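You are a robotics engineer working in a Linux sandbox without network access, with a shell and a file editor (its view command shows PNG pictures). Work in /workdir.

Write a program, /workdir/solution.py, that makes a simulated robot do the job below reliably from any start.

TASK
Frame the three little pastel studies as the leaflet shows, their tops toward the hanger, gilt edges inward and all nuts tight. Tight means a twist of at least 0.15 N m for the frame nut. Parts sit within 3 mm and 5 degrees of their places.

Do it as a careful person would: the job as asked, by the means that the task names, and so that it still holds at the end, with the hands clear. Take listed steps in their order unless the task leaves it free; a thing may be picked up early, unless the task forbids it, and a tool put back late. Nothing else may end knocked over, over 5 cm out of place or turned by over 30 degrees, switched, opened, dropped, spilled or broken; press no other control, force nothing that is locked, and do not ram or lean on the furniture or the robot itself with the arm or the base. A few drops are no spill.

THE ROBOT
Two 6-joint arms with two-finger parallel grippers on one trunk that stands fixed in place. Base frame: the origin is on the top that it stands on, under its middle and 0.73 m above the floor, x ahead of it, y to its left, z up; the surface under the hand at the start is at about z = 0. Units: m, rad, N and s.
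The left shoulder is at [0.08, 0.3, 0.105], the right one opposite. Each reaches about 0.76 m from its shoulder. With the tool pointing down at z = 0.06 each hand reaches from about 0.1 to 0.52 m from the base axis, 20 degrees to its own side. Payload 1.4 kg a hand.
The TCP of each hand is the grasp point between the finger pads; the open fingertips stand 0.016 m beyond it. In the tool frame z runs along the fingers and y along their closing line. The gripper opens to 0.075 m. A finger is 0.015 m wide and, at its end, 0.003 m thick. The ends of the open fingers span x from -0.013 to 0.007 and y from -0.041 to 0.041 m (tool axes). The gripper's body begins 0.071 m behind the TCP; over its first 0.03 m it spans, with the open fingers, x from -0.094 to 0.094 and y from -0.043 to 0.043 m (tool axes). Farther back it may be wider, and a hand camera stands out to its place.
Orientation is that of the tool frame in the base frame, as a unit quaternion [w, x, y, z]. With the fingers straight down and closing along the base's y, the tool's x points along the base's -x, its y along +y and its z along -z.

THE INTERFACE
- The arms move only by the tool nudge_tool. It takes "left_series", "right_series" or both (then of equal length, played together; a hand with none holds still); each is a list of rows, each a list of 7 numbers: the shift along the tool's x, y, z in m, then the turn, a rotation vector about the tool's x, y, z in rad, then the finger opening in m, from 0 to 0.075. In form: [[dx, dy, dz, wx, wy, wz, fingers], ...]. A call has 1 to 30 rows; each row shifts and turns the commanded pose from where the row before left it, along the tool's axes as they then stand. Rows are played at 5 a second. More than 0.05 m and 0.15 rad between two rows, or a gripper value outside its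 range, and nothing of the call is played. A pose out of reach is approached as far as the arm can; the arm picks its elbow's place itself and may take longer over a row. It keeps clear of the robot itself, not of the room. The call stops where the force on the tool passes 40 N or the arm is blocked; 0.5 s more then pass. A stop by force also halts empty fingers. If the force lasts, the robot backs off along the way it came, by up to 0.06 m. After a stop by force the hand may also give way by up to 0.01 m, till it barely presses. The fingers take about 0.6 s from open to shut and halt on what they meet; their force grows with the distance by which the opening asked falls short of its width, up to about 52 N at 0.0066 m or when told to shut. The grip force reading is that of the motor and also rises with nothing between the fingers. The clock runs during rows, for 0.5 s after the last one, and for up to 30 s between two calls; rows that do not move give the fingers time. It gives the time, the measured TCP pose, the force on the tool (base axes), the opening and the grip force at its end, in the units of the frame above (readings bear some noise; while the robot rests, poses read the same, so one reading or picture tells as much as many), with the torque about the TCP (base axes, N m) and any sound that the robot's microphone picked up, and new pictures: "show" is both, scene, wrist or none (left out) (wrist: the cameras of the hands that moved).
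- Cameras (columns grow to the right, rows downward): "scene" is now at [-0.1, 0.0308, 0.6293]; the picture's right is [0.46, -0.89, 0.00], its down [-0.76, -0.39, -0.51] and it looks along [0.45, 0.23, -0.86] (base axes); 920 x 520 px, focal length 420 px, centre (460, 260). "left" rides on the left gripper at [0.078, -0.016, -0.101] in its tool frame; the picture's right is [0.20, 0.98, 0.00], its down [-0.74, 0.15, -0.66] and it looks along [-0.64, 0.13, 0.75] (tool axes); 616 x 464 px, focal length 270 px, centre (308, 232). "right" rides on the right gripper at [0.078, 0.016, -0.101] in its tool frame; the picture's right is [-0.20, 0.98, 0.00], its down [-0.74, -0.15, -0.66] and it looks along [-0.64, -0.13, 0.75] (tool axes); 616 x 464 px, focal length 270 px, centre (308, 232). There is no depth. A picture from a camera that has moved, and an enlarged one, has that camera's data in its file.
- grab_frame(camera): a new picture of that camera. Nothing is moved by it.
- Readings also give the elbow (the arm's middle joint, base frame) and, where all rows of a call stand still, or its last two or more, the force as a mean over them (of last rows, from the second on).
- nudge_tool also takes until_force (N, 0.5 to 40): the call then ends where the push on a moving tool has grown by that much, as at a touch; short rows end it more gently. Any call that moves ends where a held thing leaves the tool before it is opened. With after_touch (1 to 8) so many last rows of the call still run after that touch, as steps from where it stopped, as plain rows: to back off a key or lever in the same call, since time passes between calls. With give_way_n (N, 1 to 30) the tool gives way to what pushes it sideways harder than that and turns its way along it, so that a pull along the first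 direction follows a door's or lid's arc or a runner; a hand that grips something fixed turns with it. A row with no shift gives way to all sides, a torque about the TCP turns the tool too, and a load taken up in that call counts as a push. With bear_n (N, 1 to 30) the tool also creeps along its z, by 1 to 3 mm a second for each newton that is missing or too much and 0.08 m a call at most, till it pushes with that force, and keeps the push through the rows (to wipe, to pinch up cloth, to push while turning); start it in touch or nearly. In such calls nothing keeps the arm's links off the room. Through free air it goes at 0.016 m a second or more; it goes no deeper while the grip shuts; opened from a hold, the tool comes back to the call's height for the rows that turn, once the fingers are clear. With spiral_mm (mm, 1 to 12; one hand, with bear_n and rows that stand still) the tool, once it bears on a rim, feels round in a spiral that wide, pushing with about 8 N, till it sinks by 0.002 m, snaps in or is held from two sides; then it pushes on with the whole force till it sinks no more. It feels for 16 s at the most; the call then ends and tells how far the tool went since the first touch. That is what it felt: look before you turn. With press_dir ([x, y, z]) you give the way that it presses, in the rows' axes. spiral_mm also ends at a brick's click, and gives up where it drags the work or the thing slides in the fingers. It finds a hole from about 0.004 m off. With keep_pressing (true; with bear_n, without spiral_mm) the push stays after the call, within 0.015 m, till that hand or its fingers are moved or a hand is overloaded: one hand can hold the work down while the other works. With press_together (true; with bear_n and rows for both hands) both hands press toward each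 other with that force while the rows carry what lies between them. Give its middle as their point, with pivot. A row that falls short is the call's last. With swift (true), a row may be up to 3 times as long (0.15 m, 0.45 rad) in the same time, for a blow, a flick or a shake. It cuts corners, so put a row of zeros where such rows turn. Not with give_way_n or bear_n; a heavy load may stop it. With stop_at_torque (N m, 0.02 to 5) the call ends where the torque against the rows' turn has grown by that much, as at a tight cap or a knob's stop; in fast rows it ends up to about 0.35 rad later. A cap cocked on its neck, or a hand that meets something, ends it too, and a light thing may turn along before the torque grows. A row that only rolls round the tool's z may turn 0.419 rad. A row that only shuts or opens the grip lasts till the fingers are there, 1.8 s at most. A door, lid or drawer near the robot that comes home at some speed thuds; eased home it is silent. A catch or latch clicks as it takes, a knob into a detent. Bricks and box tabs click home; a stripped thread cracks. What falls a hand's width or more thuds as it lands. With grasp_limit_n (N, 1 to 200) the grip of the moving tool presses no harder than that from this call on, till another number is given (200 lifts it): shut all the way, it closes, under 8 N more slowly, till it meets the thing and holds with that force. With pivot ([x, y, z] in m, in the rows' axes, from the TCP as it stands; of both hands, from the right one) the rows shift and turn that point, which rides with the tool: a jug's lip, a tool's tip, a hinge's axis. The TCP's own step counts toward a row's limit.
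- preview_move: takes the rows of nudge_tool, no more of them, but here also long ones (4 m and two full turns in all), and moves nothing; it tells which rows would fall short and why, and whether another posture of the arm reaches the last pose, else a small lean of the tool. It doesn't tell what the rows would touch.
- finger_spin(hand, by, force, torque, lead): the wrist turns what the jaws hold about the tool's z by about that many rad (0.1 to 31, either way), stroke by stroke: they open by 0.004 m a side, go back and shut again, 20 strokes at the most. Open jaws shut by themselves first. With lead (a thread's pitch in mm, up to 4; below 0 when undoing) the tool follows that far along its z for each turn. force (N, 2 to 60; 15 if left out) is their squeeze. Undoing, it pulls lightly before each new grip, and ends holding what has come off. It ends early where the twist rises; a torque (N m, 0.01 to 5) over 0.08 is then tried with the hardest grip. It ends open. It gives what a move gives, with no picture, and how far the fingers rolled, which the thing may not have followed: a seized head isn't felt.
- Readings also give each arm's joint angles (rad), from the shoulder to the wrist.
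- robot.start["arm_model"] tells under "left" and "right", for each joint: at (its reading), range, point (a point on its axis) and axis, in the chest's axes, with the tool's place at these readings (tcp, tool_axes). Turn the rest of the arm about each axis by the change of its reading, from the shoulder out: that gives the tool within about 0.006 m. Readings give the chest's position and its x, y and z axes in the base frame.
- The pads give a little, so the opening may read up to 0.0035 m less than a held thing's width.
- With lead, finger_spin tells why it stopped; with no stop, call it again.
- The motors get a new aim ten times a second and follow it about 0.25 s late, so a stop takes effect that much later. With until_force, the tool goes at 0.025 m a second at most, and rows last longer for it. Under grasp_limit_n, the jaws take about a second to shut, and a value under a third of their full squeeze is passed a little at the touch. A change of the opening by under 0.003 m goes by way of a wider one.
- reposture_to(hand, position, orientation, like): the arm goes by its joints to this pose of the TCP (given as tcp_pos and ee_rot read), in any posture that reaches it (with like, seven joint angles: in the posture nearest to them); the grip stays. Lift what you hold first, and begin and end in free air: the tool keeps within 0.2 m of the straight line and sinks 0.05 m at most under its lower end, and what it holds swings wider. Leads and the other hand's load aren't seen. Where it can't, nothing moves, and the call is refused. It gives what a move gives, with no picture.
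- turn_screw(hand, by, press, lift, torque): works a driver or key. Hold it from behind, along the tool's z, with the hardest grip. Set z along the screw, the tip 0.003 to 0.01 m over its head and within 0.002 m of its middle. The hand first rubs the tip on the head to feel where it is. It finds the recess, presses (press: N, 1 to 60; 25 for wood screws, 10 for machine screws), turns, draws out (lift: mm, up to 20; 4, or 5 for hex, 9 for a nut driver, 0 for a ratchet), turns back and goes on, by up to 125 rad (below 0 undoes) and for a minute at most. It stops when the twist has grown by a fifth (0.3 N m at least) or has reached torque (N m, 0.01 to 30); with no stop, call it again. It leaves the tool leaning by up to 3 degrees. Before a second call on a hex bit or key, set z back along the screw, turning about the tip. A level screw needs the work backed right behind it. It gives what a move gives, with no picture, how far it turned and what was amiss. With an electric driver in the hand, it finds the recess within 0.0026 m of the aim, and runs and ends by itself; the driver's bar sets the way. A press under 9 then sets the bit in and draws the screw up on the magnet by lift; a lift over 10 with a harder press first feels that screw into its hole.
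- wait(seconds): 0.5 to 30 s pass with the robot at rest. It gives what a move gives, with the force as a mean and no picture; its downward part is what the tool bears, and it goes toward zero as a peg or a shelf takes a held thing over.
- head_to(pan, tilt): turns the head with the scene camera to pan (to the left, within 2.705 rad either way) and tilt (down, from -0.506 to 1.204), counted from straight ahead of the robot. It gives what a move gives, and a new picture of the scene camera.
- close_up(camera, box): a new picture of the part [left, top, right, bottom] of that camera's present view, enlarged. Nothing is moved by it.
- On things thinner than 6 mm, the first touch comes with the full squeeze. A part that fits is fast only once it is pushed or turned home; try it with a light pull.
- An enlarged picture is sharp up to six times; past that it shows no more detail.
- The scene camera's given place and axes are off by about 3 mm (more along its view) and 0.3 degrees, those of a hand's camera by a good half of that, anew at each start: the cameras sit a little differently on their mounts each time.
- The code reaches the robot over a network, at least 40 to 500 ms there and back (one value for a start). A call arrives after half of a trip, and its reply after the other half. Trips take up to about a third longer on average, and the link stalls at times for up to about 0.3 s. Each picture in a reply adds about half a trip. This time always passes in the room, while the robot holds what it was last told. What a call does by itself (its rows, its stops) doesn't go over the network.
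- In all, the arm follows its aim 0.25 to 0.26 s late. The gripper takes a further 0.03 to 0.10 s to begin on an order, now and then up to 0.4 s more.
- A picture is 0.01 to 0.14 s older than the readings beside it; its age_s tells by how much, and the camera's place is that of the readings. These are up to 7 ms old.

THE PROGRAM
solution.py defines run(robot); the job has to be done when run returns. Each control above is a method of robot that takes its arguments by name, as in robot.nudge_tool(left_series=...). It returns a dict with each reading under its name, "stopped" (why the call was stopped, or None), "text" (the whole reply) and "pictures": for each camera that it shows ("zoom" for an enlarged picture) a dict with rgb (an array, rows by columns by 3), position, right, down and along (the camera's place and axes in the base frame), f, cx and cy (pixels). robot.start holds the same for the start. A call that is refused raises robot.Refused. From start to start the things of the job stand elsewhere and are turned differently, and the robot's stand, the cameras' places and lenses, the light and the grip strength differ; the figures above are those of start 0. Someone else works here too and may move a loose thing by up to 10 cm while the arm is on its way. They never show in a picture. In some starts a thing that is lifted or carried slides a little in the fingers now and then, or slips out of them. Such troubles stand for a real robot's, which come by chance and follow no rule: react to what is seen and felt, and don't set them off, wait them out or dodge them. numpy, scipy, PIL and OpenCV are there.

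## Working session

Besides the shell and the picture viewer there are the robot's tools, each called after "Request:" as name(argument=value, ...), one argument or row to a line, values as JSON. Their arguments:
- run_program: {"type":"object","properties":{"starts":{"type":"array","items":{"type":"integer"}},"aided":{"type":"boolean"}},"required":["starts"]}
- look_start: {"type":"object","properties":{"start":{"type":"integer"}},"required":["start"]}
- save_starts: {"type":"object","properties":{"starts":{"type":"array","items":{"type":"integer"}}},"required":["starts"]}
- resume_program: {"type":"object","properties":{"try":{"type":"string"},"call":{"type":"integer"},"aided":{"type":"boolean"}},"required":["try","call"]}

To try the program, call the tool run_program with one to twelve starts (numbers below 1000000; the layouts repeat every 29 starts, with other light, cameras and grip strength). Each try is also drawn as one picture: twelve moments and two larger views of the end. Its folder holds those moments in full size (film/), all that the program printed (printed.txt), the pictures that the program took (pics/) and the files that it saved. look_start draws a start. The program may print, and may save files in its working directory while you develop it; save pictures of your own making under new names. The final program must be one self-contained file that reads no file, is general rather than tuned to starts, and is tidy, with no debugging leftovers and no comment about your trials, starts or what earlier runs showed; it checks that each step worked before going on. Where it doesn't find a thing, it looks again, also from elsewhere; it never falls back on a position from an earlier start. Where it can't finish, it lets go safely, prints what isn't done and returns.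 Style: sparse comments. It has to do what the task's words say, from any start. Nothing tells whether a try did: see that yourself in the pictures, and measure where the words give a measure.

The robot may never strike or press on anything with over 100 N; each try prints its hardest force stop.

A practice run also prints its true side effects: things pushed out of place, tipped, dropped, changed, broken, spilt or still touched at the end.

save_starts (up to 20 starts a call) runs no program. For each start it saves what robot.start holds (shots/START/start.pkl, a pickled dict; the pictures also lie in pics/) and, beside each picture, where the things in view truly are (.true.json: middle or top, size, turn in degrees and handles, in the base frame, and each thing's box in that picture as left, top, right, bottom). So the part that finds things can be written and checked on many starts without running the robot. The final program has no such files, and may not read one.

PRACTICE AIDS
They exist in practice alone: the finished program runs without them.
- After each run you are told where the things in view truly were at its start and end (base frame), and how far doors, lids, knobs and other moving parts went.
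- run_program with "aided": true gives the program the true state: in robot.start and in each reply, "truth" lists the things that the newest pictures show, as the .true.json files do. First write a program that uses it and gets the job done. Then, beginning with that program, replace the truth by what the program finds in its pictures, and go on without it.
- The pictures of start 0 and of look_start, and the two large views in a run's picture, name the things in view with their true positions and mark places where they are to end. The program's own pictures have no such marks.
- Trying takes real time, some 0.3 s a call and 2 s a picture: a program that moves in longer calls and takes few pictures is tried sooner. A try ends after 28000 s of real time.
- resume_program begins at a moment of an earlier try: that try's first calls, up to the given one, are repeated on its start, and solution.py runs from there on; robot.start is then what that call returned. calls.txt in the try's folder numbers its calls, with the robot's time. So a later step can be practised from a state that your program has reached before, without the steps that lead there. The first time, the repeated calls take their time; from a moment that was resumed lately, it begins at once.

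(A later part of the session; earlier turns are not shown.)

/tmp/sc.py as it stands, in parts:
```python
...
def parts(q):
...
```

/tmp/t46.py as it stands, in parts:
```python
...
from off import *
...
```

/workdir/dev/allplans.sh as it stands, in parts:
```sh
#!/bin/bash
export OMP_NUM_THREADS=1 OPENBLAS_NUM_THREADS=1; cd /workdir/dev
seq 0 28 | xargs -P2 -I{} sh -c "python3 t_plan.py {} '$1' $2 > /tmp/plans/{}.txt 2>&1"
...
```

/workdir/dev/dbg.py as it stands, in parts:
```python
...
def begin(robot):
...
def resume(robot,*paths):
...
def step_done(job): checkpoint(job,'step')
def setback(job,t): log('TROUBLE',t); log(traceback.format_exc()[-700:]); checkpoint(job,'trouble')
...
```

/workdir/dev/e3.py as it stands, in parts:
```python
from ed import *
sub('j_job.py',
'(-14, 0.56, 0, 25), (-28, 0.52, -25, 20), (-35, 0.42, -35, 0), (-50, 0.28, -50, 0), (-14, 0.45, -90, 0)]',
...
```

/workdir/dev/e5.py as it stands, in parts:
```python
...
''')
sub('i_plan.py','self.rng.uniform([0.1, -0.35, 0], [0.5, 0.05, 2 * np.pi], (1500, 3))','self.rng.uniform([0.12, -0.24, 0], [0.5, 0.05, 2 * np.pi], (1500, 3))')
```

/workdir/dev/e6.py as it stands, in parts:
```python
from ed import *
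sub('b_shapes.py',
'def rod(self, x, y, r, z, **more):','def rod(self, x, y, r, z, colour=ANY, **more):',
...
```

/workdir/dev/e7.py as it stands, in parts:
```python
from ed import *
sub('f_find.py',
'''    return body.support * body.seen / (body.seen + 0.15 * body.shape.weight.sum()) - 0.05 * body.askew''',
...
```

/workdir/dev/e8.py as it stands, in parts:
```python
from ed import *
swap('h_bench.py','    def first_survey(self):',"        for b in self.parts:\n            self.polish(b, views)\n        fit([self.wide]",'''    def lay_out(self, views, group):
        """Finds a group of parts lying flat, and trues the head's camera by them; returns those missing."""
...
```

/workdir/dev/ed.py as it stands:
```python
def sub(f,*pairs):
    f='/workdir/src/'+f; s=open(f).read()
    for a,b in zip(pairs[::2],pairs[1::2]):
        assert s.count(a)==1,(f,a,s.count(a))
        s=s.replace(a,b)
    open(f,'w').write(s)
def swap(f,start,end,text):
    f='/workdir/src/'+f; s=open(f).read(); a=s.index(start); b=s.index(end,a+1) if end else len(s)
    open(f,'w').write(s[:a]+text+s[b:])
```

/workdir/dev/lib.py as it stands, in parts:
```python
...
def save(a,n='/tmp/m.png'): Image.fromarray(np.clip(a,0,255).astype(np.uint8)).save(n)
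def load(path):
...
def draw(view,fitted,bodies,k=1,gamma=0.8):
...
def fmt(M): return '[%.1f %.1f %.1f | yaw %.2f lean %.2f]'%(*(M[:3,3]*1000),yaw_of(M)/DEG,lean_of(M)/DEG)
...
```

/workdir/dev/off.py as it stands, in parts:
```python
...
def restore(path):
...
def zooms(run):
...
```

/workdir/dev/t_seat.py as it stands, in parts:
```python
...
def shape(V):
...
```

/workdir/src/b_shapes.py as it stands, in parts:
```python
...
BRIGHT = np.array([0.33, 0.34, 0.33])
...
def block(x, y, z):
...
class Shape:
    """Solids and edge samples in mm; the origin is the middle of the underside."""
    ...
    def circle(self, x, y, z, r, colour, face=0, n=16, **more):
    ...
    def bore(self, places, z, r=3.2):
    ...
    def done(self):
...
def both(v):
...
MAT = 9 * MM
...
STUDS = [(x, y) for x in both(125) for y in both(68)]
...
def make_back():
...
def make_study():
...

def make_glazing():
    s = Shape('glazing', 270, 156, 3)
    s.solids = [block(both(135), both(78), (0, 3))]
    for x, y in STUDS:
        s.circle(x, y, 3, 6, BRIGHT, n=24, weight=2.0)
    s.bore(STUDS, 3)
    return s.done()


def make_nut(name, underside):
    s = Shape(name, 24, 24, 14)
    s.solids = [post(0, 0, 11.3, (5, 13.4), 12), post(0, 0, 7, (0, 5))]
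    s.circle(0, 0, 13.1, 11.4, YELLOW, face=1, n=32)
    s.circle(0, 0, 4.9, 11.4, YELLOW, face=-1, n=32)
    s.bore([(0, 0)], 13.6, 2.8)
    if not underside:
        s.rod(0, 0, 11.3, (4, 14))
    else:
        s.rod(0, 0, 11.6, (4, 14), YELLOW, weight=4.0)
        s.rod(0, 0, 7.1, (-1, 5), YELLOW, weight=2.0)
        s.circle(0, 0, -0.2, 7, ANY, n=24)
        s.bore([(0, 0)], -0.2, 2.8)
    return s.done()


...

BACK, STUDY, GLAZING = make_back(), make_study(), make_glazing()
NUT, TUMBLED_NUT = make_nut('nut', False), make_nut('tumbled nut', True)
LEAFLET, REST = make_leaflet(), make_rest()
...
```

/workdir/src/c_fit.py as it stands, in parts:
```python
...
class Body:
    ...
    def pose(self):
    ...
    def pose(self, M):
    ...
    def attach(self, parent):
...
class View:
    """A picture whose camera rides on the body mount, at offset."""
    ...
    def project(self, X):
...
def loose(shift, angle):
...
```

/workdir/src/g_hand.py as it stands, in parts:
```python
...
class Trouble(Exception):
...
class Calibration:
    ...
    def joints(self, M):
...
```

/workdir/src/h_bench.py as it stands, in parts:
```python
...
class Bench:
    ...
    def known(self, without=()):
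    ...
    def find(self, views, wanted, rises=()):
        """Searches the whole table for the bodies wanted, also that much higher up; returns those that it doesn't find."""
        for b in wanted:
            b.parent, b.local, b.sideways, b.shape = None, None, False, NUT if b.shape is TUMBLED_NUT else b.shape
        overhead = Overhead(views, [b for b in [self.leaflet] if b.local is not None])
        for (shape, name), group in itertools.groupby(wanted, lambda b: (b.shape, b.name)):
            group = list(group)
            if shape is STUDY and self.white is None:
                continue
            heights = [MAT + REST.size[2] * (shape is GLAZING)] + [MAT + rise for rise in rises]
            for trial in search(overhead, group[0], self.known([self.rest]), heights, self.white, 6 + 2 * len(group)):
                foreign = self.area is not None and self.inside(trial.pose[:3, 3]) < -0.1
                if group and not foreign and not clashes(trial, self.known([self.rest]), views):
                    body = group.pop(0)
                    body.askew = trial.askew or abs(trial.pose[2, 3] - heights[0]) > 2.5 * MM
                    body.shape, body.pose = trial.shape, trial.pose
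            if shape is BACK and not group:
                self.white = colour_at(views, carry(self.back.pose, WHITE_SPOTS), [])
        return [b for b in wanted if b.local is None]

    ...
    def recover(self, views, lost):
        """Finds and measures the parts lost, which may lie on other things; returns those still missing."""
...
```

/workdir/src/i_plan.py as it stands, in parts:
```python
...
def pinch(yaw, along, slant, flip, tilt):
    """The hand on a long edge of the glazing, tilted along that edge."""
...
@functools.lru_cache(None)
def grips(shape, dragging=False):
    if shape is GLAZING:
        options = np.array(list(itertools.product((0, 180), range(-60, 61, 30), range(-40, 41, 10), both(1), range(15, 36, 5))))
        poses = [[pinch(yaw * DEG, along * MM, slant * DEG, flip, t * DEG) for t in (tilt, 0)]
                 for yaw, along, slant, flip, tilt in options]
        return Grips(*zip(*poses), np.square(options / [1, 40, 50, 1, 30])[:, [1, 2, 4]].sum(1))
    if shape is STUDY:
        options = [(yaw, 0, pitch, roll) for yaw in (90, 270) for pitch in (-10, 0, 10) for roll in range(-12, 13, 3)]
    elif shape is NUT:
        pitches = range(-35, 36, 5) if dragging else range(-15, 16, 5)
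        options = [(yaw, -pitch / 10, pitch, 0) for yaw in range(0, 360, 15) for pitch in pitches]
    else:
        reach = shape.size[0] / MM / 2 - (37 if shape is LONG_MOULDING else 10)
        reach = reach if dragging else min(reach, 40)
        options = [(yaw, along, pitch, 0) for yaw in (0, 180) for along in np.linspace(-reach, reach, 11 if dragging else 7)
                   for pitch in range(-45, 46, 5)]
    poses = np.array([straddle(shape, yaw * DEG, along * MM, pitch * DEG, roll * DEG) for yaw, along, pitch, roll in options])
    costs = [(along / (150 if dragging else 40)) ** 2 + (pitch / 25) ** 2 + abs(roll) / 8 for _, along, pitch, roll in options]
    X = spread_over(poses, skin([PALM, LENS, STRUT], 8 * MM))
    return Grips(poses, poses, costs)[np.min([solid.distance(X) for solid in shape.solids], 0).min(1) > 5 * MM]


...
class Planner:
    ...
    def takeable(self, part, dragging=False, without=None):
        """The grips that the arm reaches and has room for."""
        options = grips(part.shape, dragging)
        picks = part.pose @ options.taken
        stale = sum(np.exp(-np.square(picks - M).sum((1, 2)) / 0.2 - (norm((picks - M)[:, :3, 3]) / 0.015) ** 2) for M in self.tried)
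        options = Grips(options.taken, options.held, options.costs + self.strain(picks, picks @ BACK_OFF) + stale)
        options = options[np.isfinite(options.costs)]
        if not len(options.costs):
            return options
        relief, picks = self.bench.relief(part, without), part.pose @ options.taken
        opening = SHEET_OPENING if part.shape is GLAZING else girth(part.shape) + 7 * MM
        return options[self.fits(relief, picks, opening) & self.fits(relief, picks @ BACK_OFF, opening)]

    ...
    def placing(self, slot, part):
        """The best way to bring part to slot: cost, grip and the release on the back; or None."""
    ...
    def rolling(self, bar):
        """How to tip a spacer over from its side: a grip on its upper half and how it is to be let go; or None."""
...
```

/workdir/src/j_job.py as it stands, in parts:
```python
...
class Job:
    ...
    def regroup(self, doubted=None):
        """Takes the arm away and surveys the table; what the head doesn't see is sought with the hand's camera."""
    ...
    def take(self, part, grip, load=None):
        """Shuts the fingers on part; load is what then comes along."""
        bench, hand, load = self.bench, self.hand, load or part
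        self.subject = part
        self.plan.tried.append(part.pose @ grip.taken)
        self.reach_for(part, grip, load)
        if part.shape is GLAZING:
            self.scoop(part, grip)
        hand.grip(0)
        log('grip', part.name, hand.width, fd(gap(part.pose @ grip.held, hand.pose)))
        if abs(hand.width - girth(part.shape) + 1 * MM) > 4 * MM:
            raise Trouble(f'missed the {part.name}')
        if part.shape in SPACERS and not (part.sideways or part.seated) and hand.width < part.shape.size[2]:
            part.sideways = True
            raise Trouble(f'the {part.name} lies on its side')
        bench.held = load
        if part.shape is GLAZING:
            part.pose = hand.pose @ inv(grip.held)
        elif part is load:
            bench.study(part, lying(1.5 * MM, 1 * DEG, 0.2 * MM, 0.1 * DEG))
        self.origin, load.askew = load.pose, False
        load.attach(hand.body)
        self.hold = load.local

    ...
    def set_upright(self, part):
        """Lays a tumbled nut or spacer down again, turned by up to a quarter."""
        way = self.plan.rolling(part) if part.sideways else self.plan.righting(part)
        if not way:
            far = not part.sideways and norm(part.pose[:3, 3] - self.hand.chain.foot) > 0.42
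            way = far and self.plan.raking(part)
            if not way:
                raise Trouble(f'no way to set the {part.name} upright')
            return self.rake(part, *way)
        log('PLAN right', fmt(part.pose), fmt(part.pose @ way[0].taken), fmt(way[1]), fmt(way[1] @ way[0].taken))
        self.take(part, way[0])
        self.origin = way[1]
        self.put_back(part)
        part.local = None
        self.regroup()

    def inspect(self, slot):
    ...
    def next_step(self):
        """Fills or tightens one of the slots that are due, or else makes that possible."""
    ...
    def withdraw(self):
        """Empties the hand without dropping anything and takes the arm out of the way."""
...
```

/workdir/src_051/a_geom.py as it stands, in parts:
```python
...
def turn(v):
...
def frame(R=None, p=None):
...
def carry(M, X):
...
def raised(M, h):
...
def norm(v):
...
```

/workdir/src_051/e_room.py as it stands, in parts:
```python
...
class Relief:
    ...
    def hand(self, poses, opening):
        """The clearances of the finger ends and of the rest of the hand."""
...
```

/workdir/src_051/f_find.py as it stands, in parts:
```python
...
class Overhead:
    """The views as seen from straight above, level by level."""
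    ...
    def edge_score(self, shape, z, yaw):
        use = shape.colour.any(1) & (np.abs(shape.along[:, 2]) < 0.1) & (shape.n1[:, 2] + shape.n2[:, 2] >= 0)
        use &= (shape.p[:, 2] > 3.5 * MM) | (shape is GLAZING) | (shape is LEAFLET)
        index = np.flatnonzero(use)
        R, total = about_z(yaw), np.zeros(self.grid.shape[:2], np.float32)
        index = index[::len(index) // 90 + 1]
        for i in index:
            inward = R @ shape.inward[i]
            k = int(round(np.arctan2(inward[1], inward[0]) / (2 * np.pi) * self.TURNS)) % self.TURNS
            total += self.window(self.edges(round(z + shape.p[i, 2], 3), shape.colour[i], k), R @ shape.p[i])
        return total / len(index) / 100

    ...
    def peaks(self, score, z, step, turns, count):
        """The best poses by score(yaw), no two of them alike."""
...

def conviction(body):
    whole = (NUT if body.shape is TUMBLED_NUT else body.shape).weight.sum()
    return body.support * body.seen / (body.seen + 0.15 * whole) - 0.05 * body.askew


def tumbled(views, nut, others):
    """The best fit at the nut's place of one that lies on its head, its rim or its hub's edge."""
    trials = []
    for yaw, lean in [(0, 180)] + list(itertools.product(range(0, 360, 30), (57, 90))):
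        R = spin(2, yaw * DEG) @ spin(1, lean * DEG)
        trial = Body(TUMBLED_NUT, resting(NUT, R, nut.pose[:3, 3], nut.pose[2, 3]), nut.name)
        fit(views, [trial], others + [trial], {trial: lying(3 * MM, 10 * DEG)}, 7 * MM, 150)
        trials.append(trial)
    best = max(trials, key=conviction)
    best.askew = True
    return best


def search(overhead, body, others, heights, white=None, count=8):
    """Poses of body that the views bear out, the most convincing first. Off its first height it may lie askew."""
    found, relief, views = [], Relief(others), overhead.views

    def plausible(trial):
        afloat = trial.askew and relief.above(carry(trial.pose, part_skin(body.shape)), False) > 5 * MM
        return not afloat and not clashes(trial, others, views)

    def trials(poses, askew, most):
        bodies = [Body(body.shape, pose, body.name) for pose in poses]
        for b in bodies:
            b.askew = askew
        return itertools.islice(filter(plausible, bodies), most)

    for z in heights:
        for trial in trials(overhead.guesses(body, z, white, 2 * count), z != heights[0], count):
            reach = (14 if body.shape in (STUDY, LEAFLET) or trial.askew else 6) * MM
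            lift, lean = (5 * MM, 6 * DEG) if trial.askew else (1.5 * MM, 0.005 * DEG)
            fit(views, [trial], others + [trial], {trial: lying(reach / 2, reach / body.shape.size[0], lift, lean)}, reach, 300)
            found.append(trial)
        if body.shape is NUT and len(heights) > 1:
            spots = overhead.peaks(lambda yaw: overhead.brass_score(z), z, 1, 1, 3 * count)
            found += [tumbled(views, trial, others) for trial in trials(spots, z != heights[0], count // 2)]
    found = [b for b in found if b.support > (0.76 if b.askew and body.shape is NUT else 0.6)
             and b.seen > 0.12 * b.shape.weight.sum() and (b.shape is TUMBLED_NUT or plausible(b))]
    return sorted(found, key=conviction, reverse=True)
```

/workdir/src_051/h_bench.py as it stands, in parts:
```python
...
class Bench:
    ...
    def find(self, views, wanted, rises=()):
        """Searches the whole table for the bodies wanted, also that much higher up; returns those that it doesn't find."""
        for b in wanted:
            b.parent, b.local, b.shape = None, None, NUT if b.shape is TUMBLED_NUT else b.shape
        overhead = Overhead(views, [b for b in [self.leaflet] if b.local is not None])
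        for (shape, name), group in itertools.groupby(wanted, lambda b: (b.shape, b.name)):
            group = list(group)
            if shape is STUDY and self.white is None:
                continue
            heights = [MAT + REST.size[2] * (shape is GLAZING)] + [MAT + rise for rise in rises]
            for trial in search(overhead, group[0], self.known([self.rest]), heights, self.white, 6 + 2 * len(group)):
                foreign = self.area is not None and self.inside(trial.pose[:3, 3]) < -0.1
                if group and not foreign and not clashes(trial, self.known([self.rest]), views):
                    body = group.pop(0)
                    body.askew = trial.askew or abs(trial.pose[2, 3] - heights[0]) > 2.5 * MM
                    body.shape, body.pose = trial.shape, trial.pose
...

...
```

View /tmp/m.png

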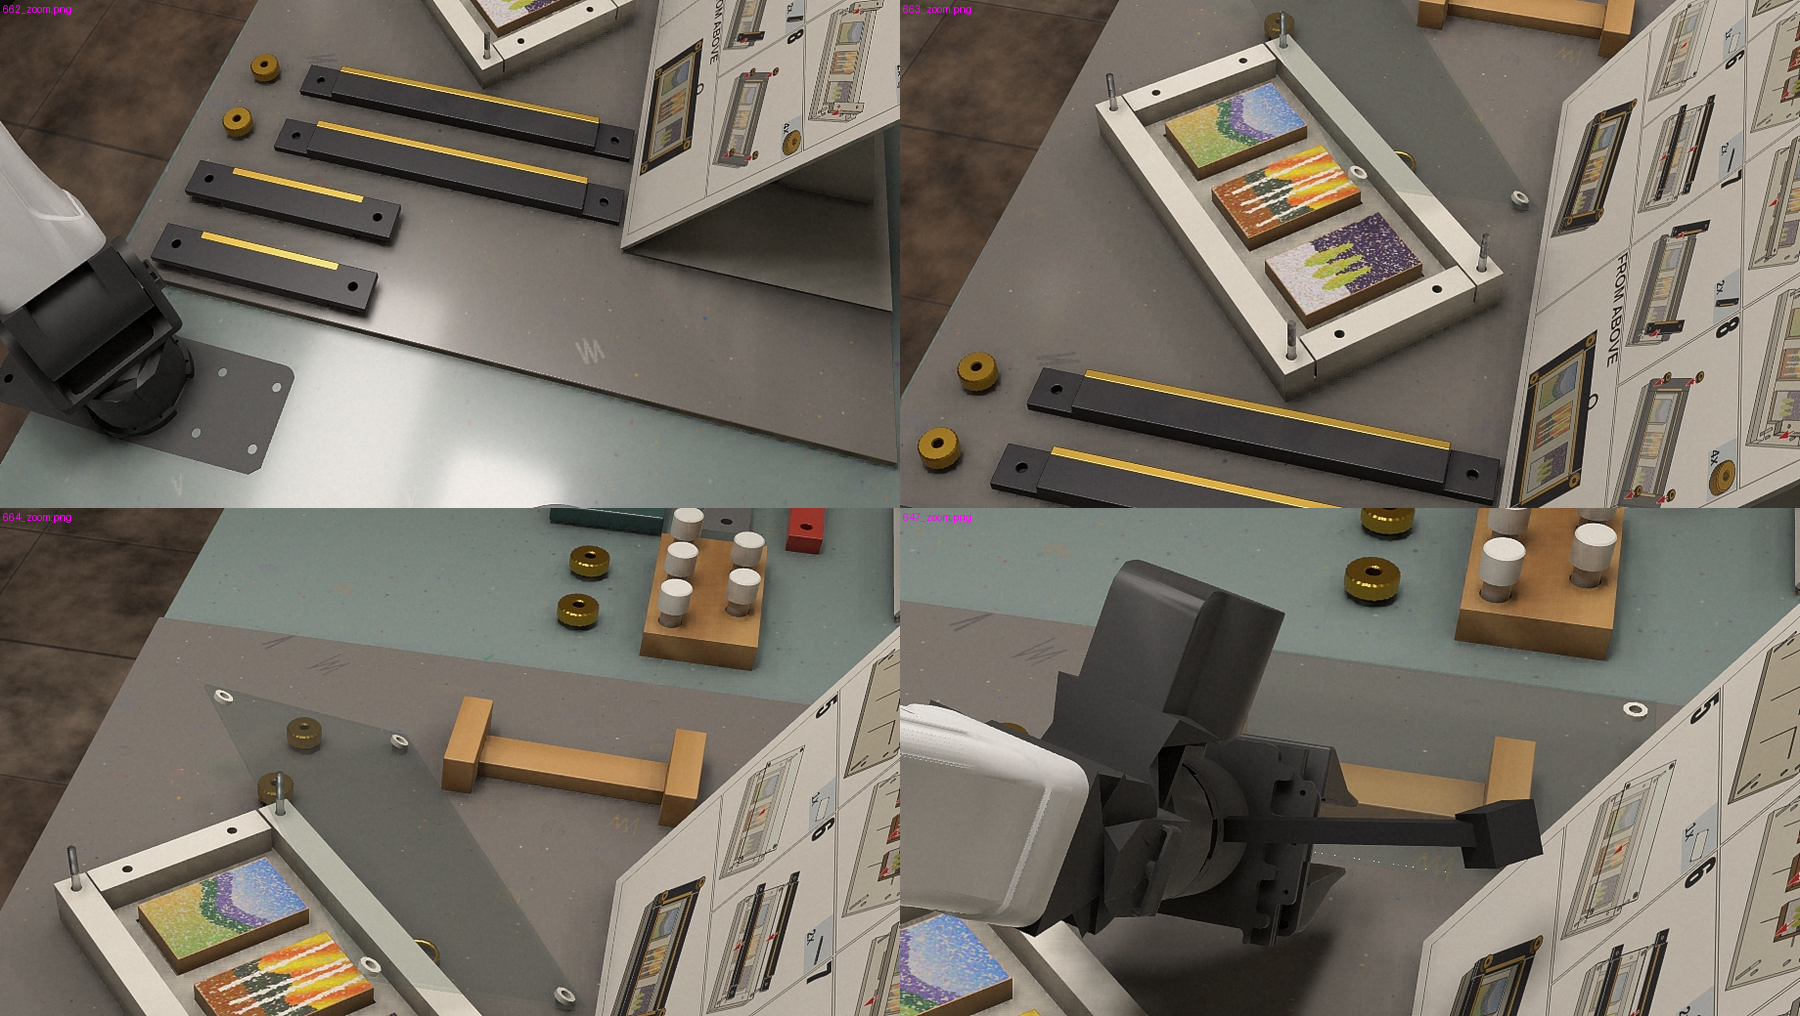

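```bash
cd /workdir/dev; cat > /tmp/e2.py <<'E'
import sys; sys.path.insert(0,'/workdir/dev')
from ed import *
swap('b_shapes.py',"def make_glazing():","def make_nut(",'''def make_glazing(name, eyelets):
    s = Shape(name, 270, 156, 3)
    s.solids = [block(both(135), both(78), (0, 3))]
    for x, y in eyelets:
        s.circle(x, y, 3, 6, BRIGHT, n=24, weight=2.0)
    s.bore(eyelets, 3)
    return s.done()


''')
sub('b_shapes.py',"BACK, STUDY, GLAZING = make_back(), make_study(), make_glazing()\n","BACK, STUDY = make_back(), make_study()\nGLAZING, EYELET = make_glazing('glazing', STUDS), make_glazing('eyelet', [(0, 0)])\n")
sub('f_find.py',"(shape.p[:, 2] > 3.5 * MM) | (shape is GLAZING) | (shape is LEAFLET)","(shape.p[:, 2] > 3.5 * MM) | (shape in (GLAZING, EYELET, LEAFLET))",
"""def search(overhead""",'''def tilted_sheets(overhead, z):
    """Poses of the glazing, at any tilt, that have three eyelets on white rings; best first by the fourth."""
    eye, found = overhead.views[0].pose, []
    rings = overhead.peaks(lambda yaw: overhead.edge_score(EYELET, z, yaw), z, 1, 1, 12)
    on_film = lambda X: np.ascontiguousarray(carry(inv(eye), X)[..., :2] / carry(inv(eye), X)[..., 2:])
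    marks = on_film(np.reshape([carry(M, 3 * MM * UP) for M in rings], (-1, 3)))
    for three in itertools.permutations(marks, 3):
        for axis, shift in zip(*cv2.solveP3P(GLAZING.holes[:3], np.array(three), np.eye(3), None, cv2.SOLVEPNP_P3P)[1:]):
            M = eye @ frame(turn(np.nan_to_num(axis.ravel())), shift.ravel())
            if abs(M[2, 2]) > 0.6 and -15 * MM < carry(M, GLAZING.corners)[:, 2].min() - MAT < 75 * MM:
                miss = norm(marks - on_film(carry(M, GLAZING.holes[3]))).min()
                found.append((miss, raised(M if M[2, 2] > 0 else M @ np.diag([1, -1, -1, 1]), -3 * MM)))
    return [M for _, M in sorted(found, key=lambda f: f[0])]


def search(overhead''',
"""    found = [b for b in found if b.support >""","""    if body.shape is GLAZING and len(heights) > 1:
        for trial in trials(tilted_sheets(overhead, heights[0]), True, 2 * count):
            fit(views, [trial], others + [trial], {trial: loose(8 * MM, 4 * DEG)}, 8 * MM, 300)
            found.append(trial)
    found = [b for b in found if b.support >""")
swap('i_plan.py',"def grips(shape, dragging=False):","        poses = [[pinch(",'''def grips(shape, dragging=False, askew=False):
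    if shape is GLAZING:
        more = range(-90, 91, 15), range(-60, 61, 10), both(1), range(0, 36, 5)
        usual = range(-60, 61, 30), range(-40, 41, 10), both(1), range(15, 36, 5)
        options = np.array(list(itertools.product((0, 180), *(more if askew else usual))))
''')
sub('i_plan.py',"        options = grips(part.shape, dragging)\n","        options = grips(part.shape, dragging, part.askew)\n")
E
python3 /tmp/e2.py; cat > /tmp/t76.py <<'E'
import sys; sys.path.insert(0,'/workdir/dev')
from off import *
j=restore('/workdir/runs/051_start76/ck_612.pkl'); b=j.bench; z=zooms('051_start76')
views=[View(load(z[k]),b.head) for k in (615,616,617)]
g=b.held; g.attach(None); g.local=None; b.held=None
t=time.process_time()
ov=Overhead(views,[b.leaflet])
print([M[:2,3].round(3) for M in ov.peaks(lambda yaw: ov.edge_score(EYELET, 0.035, yaw), 0.035, 1, 1, 12)])
for tr in search(ov,g,b.known([b.rest]),MAT+np.array([26,10,20,33,47])*MM,b.white,8)[:10]: print(tr.shape.name,fmt(tr.pose),'%.2f %d %.2f'%(tr.support,tr.seen,conviction(tr)))
print(time.process_time()-t)
print(b.recover(views,[g]),fmt(g.pose),g.askew, carry(g.pose,g.shape.holes))
t=time.process_time()
o=j.plan.takeable(g); print(len(o.costs),o.costs.min(initial=9),time.process_time()-t)
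slot=[s for s in j.slots if not s.done][0]
w=j.plan.placing(slot,g); print(w and (w[0],fmt(w[1].taken),fmt(g.pose@w[1].taken),fmt(w[2])),time.process_time()-t)
save(draw(views[2],[g],b.known(),1.5))
E
python3 /tmp/t76.py
```

```text
[array([0.516, 0.126]), array([0.74 , 0.274]), array([0.52 , 0.018]), array([0.722, 0.152]), array([0.47 , 0.186]), array([0.356, 0.13 ]), array([0.488, 0.18 ]), array([0.25 , 0.308]), array([0.478, 0.18 ]), array([0.45 , 0.032]), array([0.47, 0.17]), array([0.478, 0.194])]
glazing [611.4 138.4 45.7 | yaw 33.49 lean 27.70] 1.00 147 0.70
glazing [611.4 138.4 45.6 | yaw 33.50 lean 27.70] 1.00 147 0.70
glazing [611.5 138.4 45.6 | yaw -146.50 lean 27.70] 1.00 147 0.70
glazing [611.6 138.4 45.5 | yaw -146.50 lean 27.70] 1.00 147 0.70
glazing [672.2 30.7 15.1 | yaw 33.12 lean 5.51] 0.66 101 0.40
glazing [462.7 33.0 44.3 | yaw 110.77 lean 3.87] 0.64 105 0.39
glazing [397.0 68.4 25.5 | yaw 8.18 lean 1.25] 0.61 108 0.37
7.556025752000001
[] [611.4 138.4 45.7 | yaw 33.49 lean 27.70] True [[0.5404 0.0191 0.0143]
 [0.474  0.1196 0.0776]
 [0.7488 0.1572 0.0138]
 [0.6824 0.2576 0.077 ]]
873 3.277557821124223e-69 0.815079978
(np.float64(0.04000000000000001), '[-0.2 77.0 1.5 | yaw 170.00 lean 90.00]', '[574.0 194.6 82.8 | yaw -163.14 lean 117.22]', '[0.0 -0.2 34.7 | yaw 0.00 lean 4.00]') 1.026576735999999
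```

```bash
cd /workdir/dev; python3 - <<'E'
from ed import *
sub('f_find.py',"(0.76 if b.askew and body.shape is NUT else 0.6)","(0.76 if b.askew and body.shape in (NUT, GLAZING) else 0.6)")
open('dbg.py','a').write('''
def carry_on(job,n,setbacks=1,most=5):
    bench=job.bench
    for _ in range(n+most):
        if all(s.done for s in job.slots) or n==0: return
        try:
            if setbacks: job.regroup(job.subject if setbacks>1 else None)
            job.next_step(); step_done(job); setbacks,job.plan.tried=0,[]; n-=1
        except Trouble as t:
            print('Setback',t); setback(job,t); setbacks+=1
            if setbacks>most: return
        job.plan.whim=0.01+0.3*setbacks
''')
E
cd ..; ls runs/051_start64/*.pkl | tail -12 | tr '\n' ' '; grep -n "TROUBLE\|^PLAN" runs/051_start64/log.txt | tail -22 | cut -c1-170; grep -n "^109[0-9]" runs/051_start64/calls.txt | tr '\n' ' '
```

```text
runs/051_start64/ck_449.pkl runs/051_start64/ck_480.pkl runs/051_start64/ck_497.pkl runs/051_start64/ck_557.pkl runs/051_start64/ck_600.pkl runs/051_start64/ck_691.pkl runs/051_start64/ck_731.pkl runs/051_start64/ck_764.pkl runs/051_start64/ck_850.pkl runs/051_start64/ck_875.pkl runs/051_start64/ck_887.pkl runs/051_start64/ck_912.pkl 988:PLAN fetch short moulding [174.9 258.2 9.0 | yaw -91.95 lean 0.00] [239.3 222.4 9.0 | yaw -128.99 lean 0.00] [74.6 0.0 20.2 | yaw 0.00 lean 165.00]
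1024:PLAN place short moulding 1.4510107818896307 [17.6 -0.0 20.9 | yaw 180.00 lean 155.00] [125.0 0.0 33.0 | yaw 90.00 lean 0.00]
1123:PLAN place nut 0.0 [0.0 0.0 21.5 | yaw 0.00 lean 180.00] [-125.0 68.0 47.0 | yaw 120.00 lean 0.00]
1214:PLAN tighten [-125.0 68.0 47.0 | yaw 0.00 lean 0.00] 25
1270:PLAN shift [516.8 181.8 9.0 | yaw 45.88 lean 0.01] [314.0 185.8 9.0 | yaw -3.45 lean 0.01] short moulding [-124.4 0.4 33.0 | yaw -90.23 lean 0.00] [-15.3 0.0 20.5 | 
1380:PLAN place nut 0.0 [0.0 0.0 21.5 | yaw 0.00 lean 180.00] [-125.0 -68.0 47.0 | yaw 0.00 lean 0.00]
1453:PLAN tighten [-125.0 -68.0 47.0 | yaw 0.00 lean 0.00] 25
1514:PLAN rake [705.7 209.3 9.0 | yaw 0.13 lean 0.00] [717.6 208.6 35.0 | yaw 81.99 lean 134.00] [-69.3, 9.8, -0.0]
2040:PLAN fetch nut [652.5 218.1 9.0 | yaw -0.33 lean 0.00] [546.1 224.7 9.0 | yaw -0.33 lean 0.00] [-2.0 0.0 22.2 | yaw 0.00 lean 150.00]
2048:TROUBLE missed the nut
2630:PLAN fetch nut [682.1 221.2 9.0 | yaw -0.02 lean 0.00] [547.4 277.9 9.0 | yaw -0.02 lean 0.00] [-2.2 0.6 21.9 | yaw -15.00 lean 145.00]
2668:PLAN place nut 0.11390227612807469 [-0.1 0.4 21.7 | yaw 105.00 lean 175.00] [125.0 68.0 47.0 | yaw 140.00 lean 0.00]
3012:TROUBLE lost sight of the nut
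3787:PLAN right [466.2 256.4 40.3 | yaw -139.53 lean 90.00] [457.3 248.8 52.1 | yaw 40.47 lean 160.00] [294.0 314.7 15.4 | yaw -122.56 lean 55.00] [292.5 312.4 31.8 | yaw
3797:TROUBLE the nut is not where it was
4573:PLAN right [466.3 256.4 40.3 | yaw -139.66 lean 90.00] [457.4 248.9 52.1 | yaw 40.34 lean 160.00] [359.9 312.5 15.4 | yaw -105.86 lean 55.00] [359.2 309.7 31.8 | yaw
4583:TROUBLE the nut is not where it was
5159:PLAN place nut 0.09474785063273378 [-0.2 -0.3 21.7 | yaw -120.00 lean 175.00] [125.0 -68.0 47.0 | yaw -20.00 lean 0.00]
5175:TROUBLE missed the nut
5948:TROUBLE no way to set the nut upright
6718:TROUBLE no way to set the nut upright
7488:TROUBLE no way to set the nut upright
1090:1090 1546.2 s nudge_tool 1091:1091 1551.1 s nudge_tool 1092:1092 1551.2 s close_up 1093:1093 1551.4 s close_up 1094:1094 1551.7 s close_up 1095:1095 1578.8 s nudge_tool 1096:1096 1579.0 s grab_frame 1097:1097 1579.2 s close_up 1098:1098 1581.8 s nudge_tool 1099:1099 1584.2 s nudge_tool 
```

```bash
cd /workdir; cat > /tmp/t64.py <<'E'
import sys; sys.path.insert(0,'/workdir/dev')
from off import *
f=sorted(glob.glob('/workdir/runs/051_start64/ck_10*.pkl'))[0]; print(f)
j=restore(f); b=j.bench; z=zooms('051_start64')
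views=[View(load(z[k]),b.head) for k in (1092,1093,1094)]
nut=j.subject; print(fmt(nut.pose), fmt(b.back.pose),[fmt(p.pose) for p in b.parts[-4:]]); nut.parent=None; nut.local=None; b.held=None
t=time.process_time()
ov=Overhead(views,[b.leaflet])
for tr in search(ov,nut,b.known([b.rest]),MAT+np.array([0,10,20,33,47])*MM,b.white,8): print(tr.shape.name,fmt(tr.pose),'%.2f %d %.2f'%(tr.support,tr.seen,conviction(tr)))
print(time.process_time()-t)
print(b.find(views,[nut],np.array([10,20,33,47])*MM),nut.shape.name,fmt(nut.pose))
ims=[]
for v in views[1:2]:
    c=(v.project(nut.pose[:3,3])*6).astype(int); im=np.pad(draw(v,[nut],b.known(),6),((400,400),(400,400),(0,0)))
    ims.append(im[c[1]+100:c[1]+700,c[0]:c[0]+800])
save(np.hstack(ims))
E
python3 /tmp/t64.py; sed -n 2996,3012p runs/051_start64/log.txt | cut -c1-200; grep -n "def save" -A3 dev/lib.py
```

```text
/workdir/runs/051_start64/ck_1089.pkl
[436.7 239.2 61.8 | yaw 137.43 lean 0.56] [318.8 173.9 9.0 | yaw -2.41 lean 0.00] ['[196.8 247.1 56.0 | yaw -2.41 lean 0.00]', '[191.1 111.2 56.0 | yaw -2.41 lean 0.00]', '[436.7 239.2 61.8 | yaw 137.43 lean 0.56]', '[765.4 207.2 9.0 | yaw 0.19 lean 0.00]']
tumbled nut [466.3 256.3 40.3 | yaw -140.21 lean 90.00] 0.99 37 0.65
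tumbled nut [466.7 262.1 25.8 | yaw -90.52 lean 57.00] 0.98 36 0.64
tumbled nut [475.5 266.1 15.8 | yaw -88.99 lean 57.00] 0.98 36 0.64
tumbled nut [443.6 238.0 67.3 | yaw 174.68 lean 90.00] 0.79 100 0.63
tumbled nut [468.3 252.7 40.3 | yaw -163.44 lean 90.00] 1.00 32 0.63
nut [436.3 239.0 58.2 | yaw 4.07 lean 16.95] 0.84 61 0.62
tumbled nut [486.5 260.8 20.3 | yaw -163.46 lean 90.00] 0.99 31 0.61
tumbled nut [453.7 252.3 53.3 | yaw -134.09 lean 90.00] 0.89 43 0.61
nut [478.7 258.6 9.7 | yaw 1.01 lean 0.00] 0.99 15 0.49
nut [469.2 254.4 20.5 | yaw 8.92 lean 3.30] 1.00 15 0.46
nut [460.2 250.5 30.5 | yaw 6.12 lean 3.12] 0.92 16 0.42
13.898382332999999
[] tumbled nut [466.3 256.3 40.3 | yaw -140.21 lean 90.00]
      hand moved [0.3 -1.0 -0.2 | 0.10 -0.19 0.02] sd [0.2 0.2 0.5 | 0.11 0.11 0.06] [428.6 223.0 132.6 | yaw -46.03 lean 177.99]
 fit#1089 look reach 8 bbac:0.62/168 lspa:0.00/13 lmou:0.86/267 lmou:0.96/422 smou:0.81/233 smou:0.86/199 hhil:0.75/124 bbir:0.90/109 ppea:0.89/96 nnut:0.89/55 nnut:0.81/55 nnut:0.16/49
      hand moved [-0.0 0.1 0.1 | 0.03 -0.02 0.02] sd [0.2 0.2 0.5 | 0.11 0.11 0.06] [428.6 223.1 132.7 | yaw -47.17 lean 177.96]
      back moved [0.0 0.1 0.0 | 0.00 -0.00 0.02] sd [0.1 0.0 0.0 | 0.00 0.00 0.03] [318.8 173.9 9.0 | yaw -2.41 lean 0.00]
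      nut moved [0.2 -0.4 -0.1 | 0.02 0.01 0.00] sd [0.5 0.5 0.6 | 0.30 0.30 0.30] [446.8 236.1 55.9 | yaw 137.59 lean 0.02]
 fit#1089 refit reach 6 nnut:0.32/54
      nut moved [-0.6 0.7 -3.2 | -0.62 -0.68 0.00] sd [0.4 0.3 0.7 | 1.37 1.36 0.30] [436.7 239.2 61.8 | yaw 137.43 lean 0.56]
      guess [5.8] 0.32 54
 fit#1089 refit reach 6 nnut:0.19/51
      nut moved [0.2 -0.2 -0.6 | 0.33 0.28 0.00] sd [0.5 0.4 0.8 | 1.41 1.46 0.30] [446.8 236.3 55.4 | yaw 137.59 lean 0.43]
      guess [-0.6] 0.19 51
 fit#1089 refit reach 6 nnut:0.18/40
      nut moved [0.4 -0.6 4.6 | 0.90 0.30 0.00] sd [0.4 0.5 1.1 | 1.38 1.41 0.30] [446.9 235.9 64.6 | yaw 137.59 lean 0.95]
      guess [8.6] 0.18 40
SEATED? nut [[-9.9, 2.2, 5.8]] 0.32 40
  truth [('frame nut', [0.766, 0.2, 0.016], 178.0, 0), ('frame nut', [0.436, 0.232, 0.066], 96.0, 34), ('frame nut', [0.191, 0.106, 0.063], 139.0, 0)]
TROUBLE lost sight of the nut
6:def save(a,n='/tmp/m.png'): Image.fromarray(np.clip(a,0,255).astype(np.uint8)).save(n)
7-def load(path):
8-    p=json.load(open(path.replace('.png','')+'.json')); p={k:(np.array(v) if isinstance(v,list) else v) for k,v in p.items()}
9-    p['rgb']=np.array(Image.open(path.replace('.png','')+'.png').convert('RGB')); return p
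```

```bash
cd /workdir/dev; python3 - <<'E'
from ed import *
swap('f_find.py',"def conviction(body):","def tumbled(",'''def conviction(body):
    enough = 0.3 * NUT.weight.sum() if body.shape is TUMBLED_NUT else 0.15 * body.shape.weight.sum()
    return body.support * body.seen / (body.seen + enough) - 0.05 * body.askew


''')
E
cd ..; python3 /tmp/t64.py | head -6; python3 /tmp/t46.py | head -6; cat /tmp/t3.py | head -20; python3 /tmp/t3.py | head -30; cat /tmp/tfs.txt | tail -4
```

```text
/workdir/runs/051_start64/ck_1089.pkl
[436.7 239.2 61.8 | yaw 137.43 lean 0.56] [318.8 173.9 9.0 | yaw -2.41 lean 0.00] ['[196.8 247.1 56.0 | yaw -2.41 lean 0.00]', '[191.1 111.2 56.0 | yaw -2.41 lean 0.00]', '[436.7 239.2 61.8 | yaw 137.43 lean 0.56]', '[765.4 207.2 9.0 | yaw 0.19 lean 0.00]']
nut [436.3 239.0 58.2 | yaw 4.07 lean 16.95] 0.84 61 0.62
tumbled nut [443.6 238.0 67.3 | yaw 174.68 lean 90.00] 0.79 100 0.55
tumbled nut [451.5 259.2 40.3 | yaw -52.83 lean 90.00] 0.87 59 0.53
tumbled nut [460.5 263.2 30.3 | yaw -52.51 lean 90.00] 0.87 58 0.52
tumbled nut [318.4 353.3 22.4 | yaw 97.00 lean 180.00] 0.90 96 0.63
nut [315.9 351.2 8.6 | yaw -0.74 lean 0.00] 0.77 52 0.59
13.077286678
[] tumbled nut [318.4 353.3 22.4 | yaw 97.00 lean 180.00]
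import sys; sys.path.insert(0,'/workdir/dev')
from off import *
j=restore('/workdir/runs/050_start3/ck_039.pkl'); b=j.bench; z=zooms('050_start3'); print(z.keys())
views=[View(load(z[k]),b.head) for k in (37,38,39)]
nut=j.subject; nut.local=None; nut.shape=NUT
ov=Overhead(views,[b.leaflet])
for zz in MAT+np.array([0,10])*MM:
    print([ '%.0f,%.0f'%tuple(M[:2,3]*1000) for M in ov.guesses(nut,zz,b.white,14)])
v=views[0]; c=(v.project(np.array([0.199,-0.045,0.02]))*6).astype(int); im=np.pad(draw(v,[],b.known(),6),((300,300),(300,300),(0,0)))
save(im[c[1]:c[1]+600,c[0]:c[0]+600])
t=time.process_time()
for tr in search(ov,nut,b.known([b.rest]),MAT+np.array([0,10,20,33,47])*MM,b.white,8): print(tr.shape.name,fmt(tr.pose),'%.2f %d %.2f'%(tr.support,tr.seen,conviction(tr)))
print(time.process_time()-t)
print(b.find(views,[nut],RISES),nut.shape.name,fmt(nut.pose))
c=(v.project(np.array([0.199,-0.045,0.02]))*6).astype(int); im=np.pad(draw(v,[nut],b.known(),6),((300,300),(300,300),(0,0)))
save(im[c[1]:c[1]+600,c[0]:c[0]+600],'/tmp/m2.png')
dict_keys([3, 4, 5, 16, 22, 37, 38, 39, 42])
['326,300', '694,212', '754,214', '480,286', '510,58', '468,286', '540,320', '466,298', '570,326', '540,280', '568,260', '572,284']
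['320,296', '740,212', '682,210', '500,58', '472,282', '468,294', '530,314', '460,286', '552,316', '530,276', '562,280', '558,256', '194,-34']
tumbled nut [201.8 -42.3 20.3 | yaw 105.75 lean 90.00] 0.89 47 0.49
10.381060911999999
[] tumbled nut [201.8 -42.3 20.3 | yaw 105.75 lean 90.00]
051_start73 [] ['754 23 0.66 | 763 273 0.48'] worst short moulding 0.89
051_start74 [] ['777 41 0.60 | 779 291 0.41'] worst short moulding 0.89
051_start76 [] ['747 45 0.66 | 745 295 0.51'] worst short moulding 0.89
051_start79 [] ['751 34 0.67 | 754 284 0.49'] worst short moulding 0.89
```

```bash
cd /workdir; sed -i 's/return body.support \* body.seen \/ (body.seen + enough)/return body.support ** 2 * body.seen \/ (body.seen + enough)/' src/f_find.py; cat > /tmp/t69.py <<'E'
import sys; sys.path.insert(0,'/workdir/dev')
from off import *
j=restore('/workdir/runs/051_start69/ck_137.pkl'); b=j.bench; z=zooms('051_start69')
ks=[k for k in sorted(z) if k>137][:3]
views=[View(load(z[k]),b.head) for k in ks]
g=b.held; g.attach(None); g.local=None; b.held=None
print(b.recover(views,[g]),fmt(g.pose),g.askew,g.support)
g.sideways=True
for k in range(2):
    t=time.process_time(); w=j.plan.rolling(g); print(w and (fmt(w[0].taken),fmt(w[1]),fmt(w[1]@w[0].taken),j.hand.calibration.joints(w[1]@w[0].taken)/DEG),time.process_time()-t)
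E
python3 /tmp/t69.py; cat > solution.py <<'E'
import sys; sys.path.insert(0,'/workdir/dev')
from dbg import *
import lib
def run(robot):
    robot=begin(robot)
    job=resume(robot,('051_start69',137),('051_start76',612),('049_start46',634))
    carry_on(job,{137:2,612:1,634:3}[robot.n],most=3)
    job.withdraw()
E
```

```text
[] [535.4 282.1 23.5 | yaw 174.67 lean 10.58] True 0.9825214815213043
('[15.1 -0.0 27.8 | yaw 180.00 lean 170.00]', '[498.0 296.6 18.3 | yaw -167.03 lean 56.00]', '[478.2 315.7 33.8 | yaw -148.34 lean 123.41]', array([-21.7007,  40.9924,  86.256 ,  47.4841,  32.185 ,   2.1836])) 0.35270753399999943
('[15.1 -0.0 27.8 | yaw 180.00 lean 170.00]', '[537.9 284.3 18.3 | yaw -170.49 lean 56.00]', '[519.3 304.5 33.8 | yaw -151.81 lean 123.41]', array([-18.3497,  50.9146,  68.3883,  55.6149,  32.1781,   1.956 ])) 0.1405890059999999
```

Request:
resume_program(
  try="051_start69",
  call=137,
  aided=true,
)

```text
start 69: the program ran to its end; ended at 306 s after 49 calls; force stops 0; side effects: none; picture: runs/052_start69/film.png
truly, at the start (base frame, m): frame back middle [0.521, 0.134, 0.039], turned -179.0 degrees; little hill study middle [0.407, 0.286, 0.017], turned -179.0 degrees; little birch study middle [0.563, 0.288, 0.017], turned -179.0 degrees; little pear study middle [0.485, 0.287, 0.017], turned -179.0 degrees; long spacer middle [0.75, 0.306, 0.018], turned -179.0 degrees; short spacer middle [0.23, 0.062, 0.018], turned -89.0 degrees; long moulding middle [0.341, 0.128, 0.016], turned -89.0 degrees; short moulding middle [0.228, 0.232, 0.016], turned -89.0 degrees; long spacer middle [0.75, 0.258, 0.018], turned -179.0 degrees; short spacer middle [0.175, 0.062, 0.018], turned -89.0 degrees; long moulding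 middle [0.285, 0.128, 0.016], turned -89.0 degrees; short moulding middle [0.173, 0.232, 0.016], turned -89.0 degrees; glazing sheet middle [0.772, 0.033, 0.036], turned -89.0 degrees; frame nut middle [0.766, 0.208, 0.016], turned -179.0 degrees; frame nut middle [0.706, 0.207, 0.016], turned -179.0 degrees; frame nut middle [0.34, 0.303, 0.016], turned -179.0 degrees
truly, at the end (base frame, m): frame back middle [0.521, 0.134, 0.039], turned -179.0 degrees; little hill study middle [0.595, 0.146, 0.026], turned -179.0 degrees; little birch study middle [0.521, 0.145, 0.026], turned -180.0 degrees; little pear study middle [0.447, 0.144, 0.026], turned -180.0 degrees; long spacer middle [0.542, 0.291, 0.019], turned 177.0 degrees; short spacer middle [0.23, 0.062, 0.018], turned -89.0 degrees; long moulding middle [0.341, 0.128, 0.016], turned -89.0 degrees; short moulding middle [0.228, 0.232, 0.016], turned -89.0 degrees; long spacer middle [0.75, 0.258, 0.018], turned -179.0 degrees; short spacer middle [0.175, 0.062, 0.018], turned -89.0 degrees; long moulding middle [0.285, 0.128, 0.016], turned -89.0 degrees; short moulding middle [0.173, 0.232, 0.016], turned -89.0 degrees; glazing sheet middle [0.772, 0.033, 0.036], turned -89.0 degrees; frame nut middle [0.766, 0.208, 0.016], turned -179.0 degrees; frame nut middle [0.706, 0.207, 0.016], turned -179.0 degrees; frame nut middle [0.34, 0.303, 0.016], turned -179.0 degrees
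Setback the long spacer lies on its side
Setback the long spacer lies on its side
Setback the long spacer lies on its side
```

```bash
cd /workdir; ls -t runs | head -3
```

```text
052_start69
051_start71
051_start60
```

```bash
cd /workdir; grep -n "^PLAN\|^TROUBLE\|^grip\|^around\|CHECK\|parked\|RESYNC\|stopped=" runs/052_start69/log.txt | cut -c1-200; ls runs/052_start69/film runs/052_start69/pics | tr '\n' ' '
```

```text
2:parked [-0.1542  0.9122 -1.2173  0.5095  0.1345 -0.1462]
4:PLAN place long spacer 0.45257876824661053 [2.6 -0.0 21.0 | yaw 180.00 lean 165.00] [0.0 68.0 12.0 | yaw 180.00 lean 0.00]
13:around long spacer [0.4 -0.6 0.1 | 0.08 -0.05 -0.00]
14:grip long spacer 0.0172 [0.8 -0.1 -0.2 | 0.08 -0.05 -0.00]
15:TROUBLE the long spacer lies on its side
30:CHECKPOINT 151 trouble t=243 pics 5 cpu 6 wall 279
31:parked [ 0.3236  0.6024 -0.8761  0.7073  0.0257  0.0443]
35:PLAN place long spacer 0.7977457560541661 [-9.9 0.0 21.0 | yaw 180.00 lean 160.00] [0.0 68.0 12.0 | yaw 180.00 lean 0.00]
44:around long spacer [-0.3 1.1 1.2 | -0.04 0.01 -0.02]
45:grip long spacer 0.0172 [-0.2 1.0 0.5 | 0.07 -0.05 0.02]
46:TROUBLE the long spacer lies on its side
61:CHECKPOINT 167 trouble t=270 pics 13 cpu 11 wall 314
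62:parked [-0.2475  0.3997 -0.1669  0.258  -0.0884 -0.2404]
66:PLAN place long spacer 1.0518622647772886 [28.4 -0.0 20.8 | yaw 180.00 lean 170.00] [0.0 68.0 12.0 | yaw 180.00 lean 0.00]
75:around long spacer [-0.3 0.6 2.0 | 0.02 0.20 0.07]
76:grip long spacer 0.0172 [-0.3 0.4 2.3 | 0.13 0.09 -0.03]
77:TROUBLE the long spacer lies on its side
92:CHECKPOINT 183 trouble t=298 pics 21 cpu 16 wall 352
93:parked [-0.2399  0.5981 -0.6199  0.513  -0.2925 -0.3425]
runs/052_start69/film: 00_0s.png 01_30s.png 02_53s.png 03_72s.png 04_94s.png 05_115s.png 06_132s.png 07_157s.png 08_189s.png 09_222s.png 10_264s.png 11_306s.png  runs/052_start69/pics: 167_zoom.json 167_zoom.png 168_zoom.json 168_zoom.png 169_zoom.json 169_zoom.png 171_left.json 171_left.png 172_zoom.json 172_zoom.png 184_zoom.json 184_zoom.png 185_zoom.json 185_zoom.png 186_zoom.json 186_zoom.png 187_zoom.json 187_zoom.png 188_zoom.json 188_zoom.png 189_zoom.json 189_zoom.png 191_left.json 191_left.png 192_zoom.json 192_zoom.png 202_zoom.json 202_zoom.png 203_zoom.json 203_zoom.png 204_zoom.json 204_zoom.png 205_zoom.json 205_zoom.png 206_zoom.json 206_zoom.png 207_zoom.json 207_zoom.png 209_left.json 209_left.png 210_zoom.json 210_zoom.png 
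```

```bash
cd /workdir/dev; python3 - <<'E'
from ed import *
sub('h_bench.py',"b.parent, b.local, b.sideways, b.shape = None, None, False, NUT","b.parent, b.local, b.shape = None, None, NUT")
sub('j_job.py',"""        if part.shape in SPACERS and not (part.sideways or part.seated) and hand.width < part.shape.size[2]:
            part.sideways = True
            raise Trouble(f'the {part.name} lies on its side')
""","""        if part.shape in SPACERS and not part.seated and part.sideways != (hand.width < part.shape.size[2]):
            part.sideways = not part.sideways
            raise Trouble(f"the {part.name} lies {'on its side' if part.sideways else 'upright'}")
""","""        part.local = None
        self.regroup()
""","""        part.local, part.sideways = None, False
        self.regroup()
""")
E
```

```text
(no output)
```

Request:
resume_program(
  try="051_start69",
  call=137,
  aided=true,
)

```text
start 69: the program ran to its end; ended at 367 s after 89 calls; force stops 0; side effects: none; picture: runs/053_start69/film.png
truly, at the start (base frame, m): frame back middle [0.521, 0.134, 0.039], turned -179.0 degrees; little hill study middle [0.407, 0.286, 0.017], turned -179.0 degrees; little birch study middle [0.563, 0.288, 0.017], turned -179.0 degrees; little pear study middle [0.485, 0.287, 0.017], turned -179.0 degrees; long spacer middle [0.75, 0.306, 0.018], turned -179.0 degrees; short spacer middle [0.23, 0.062, 0.018], turned -89.0 degrees; long moulding middle [0.341, 0.128, 0.016], turned -89.0 degrees; short moulding middle [0.228, 0.232, 0.016], turned -89.0 degrees; long spacer middle [0.75, 0.258, 0.018], turned -179.0 degrees; short spacer middle [0.175, 0.062, 0.018], turned -89.0 degrees; long moulding middle [0.285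, 0.128, 0.016], turned -89.0 degrees; short moulding middle [0.173, 0.232, 0.016], turned -89.0 degrees; glazing sheet middle [0.772, 0.033, 0.036], turned -89.0 degrees; frame nut middle [0.766, 0.208, 0.016], turned -179.0 degrees; frame nut middle [0.706, 0.207, 0.016], turned -179.0 degrees; frame nut middle [0.34, 0.303, 0.016], turned -179.0 degrees
truly, at the end (base frame, m): frame back middle [0.521, 0.134, 0.039], turned -179.0 degrees; little hill study middle [0.595, 0.146, 0.026], turned -179.0 degrees; little birch study middle [0.521, 0.145, 0.026], turned -180.0 degrees; little pear study middle [0.447, 0.144, 0.026], turned -180.0 degrees; long spacer middle [0.5, 0.311, 0.018], turned -164.0 degrees; short spacer middle [0.23, 0.062, 0.018], turned -89.0 degrees; long moulding middle [0.341, 0.128, 0.016], turned -89.0 degrees; short moulding middle [0.228, 0.232, 0.016], turned -89.0 degrees; long spacer middle [0.75, 0.258, 0.018], turned -179.0 degrees; short spacer middle [0.175, 0.062, 0.018], turned -89.0 degrees; long moulding middle [0.285, 0.128, 0.016], turned -89.0 degrees; short moulding middle [0.173, 0.232, 0.016], turned -89.0 degrees; glazing sheet middle [0.772, 0.033, 0.036], turned -89.0 degrees; frame nut middle [0.766, 0.208, 0.016], turned -179.0 degrees; frame nut middle [0.706, 0.207, 0.016], turned -179.0 degrees; frame nut middle [0.34, 0.303, 0.016], turned -179.0 degrees
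Setback the long spacer lies on its side
Setback the long spacer lies on its side
```

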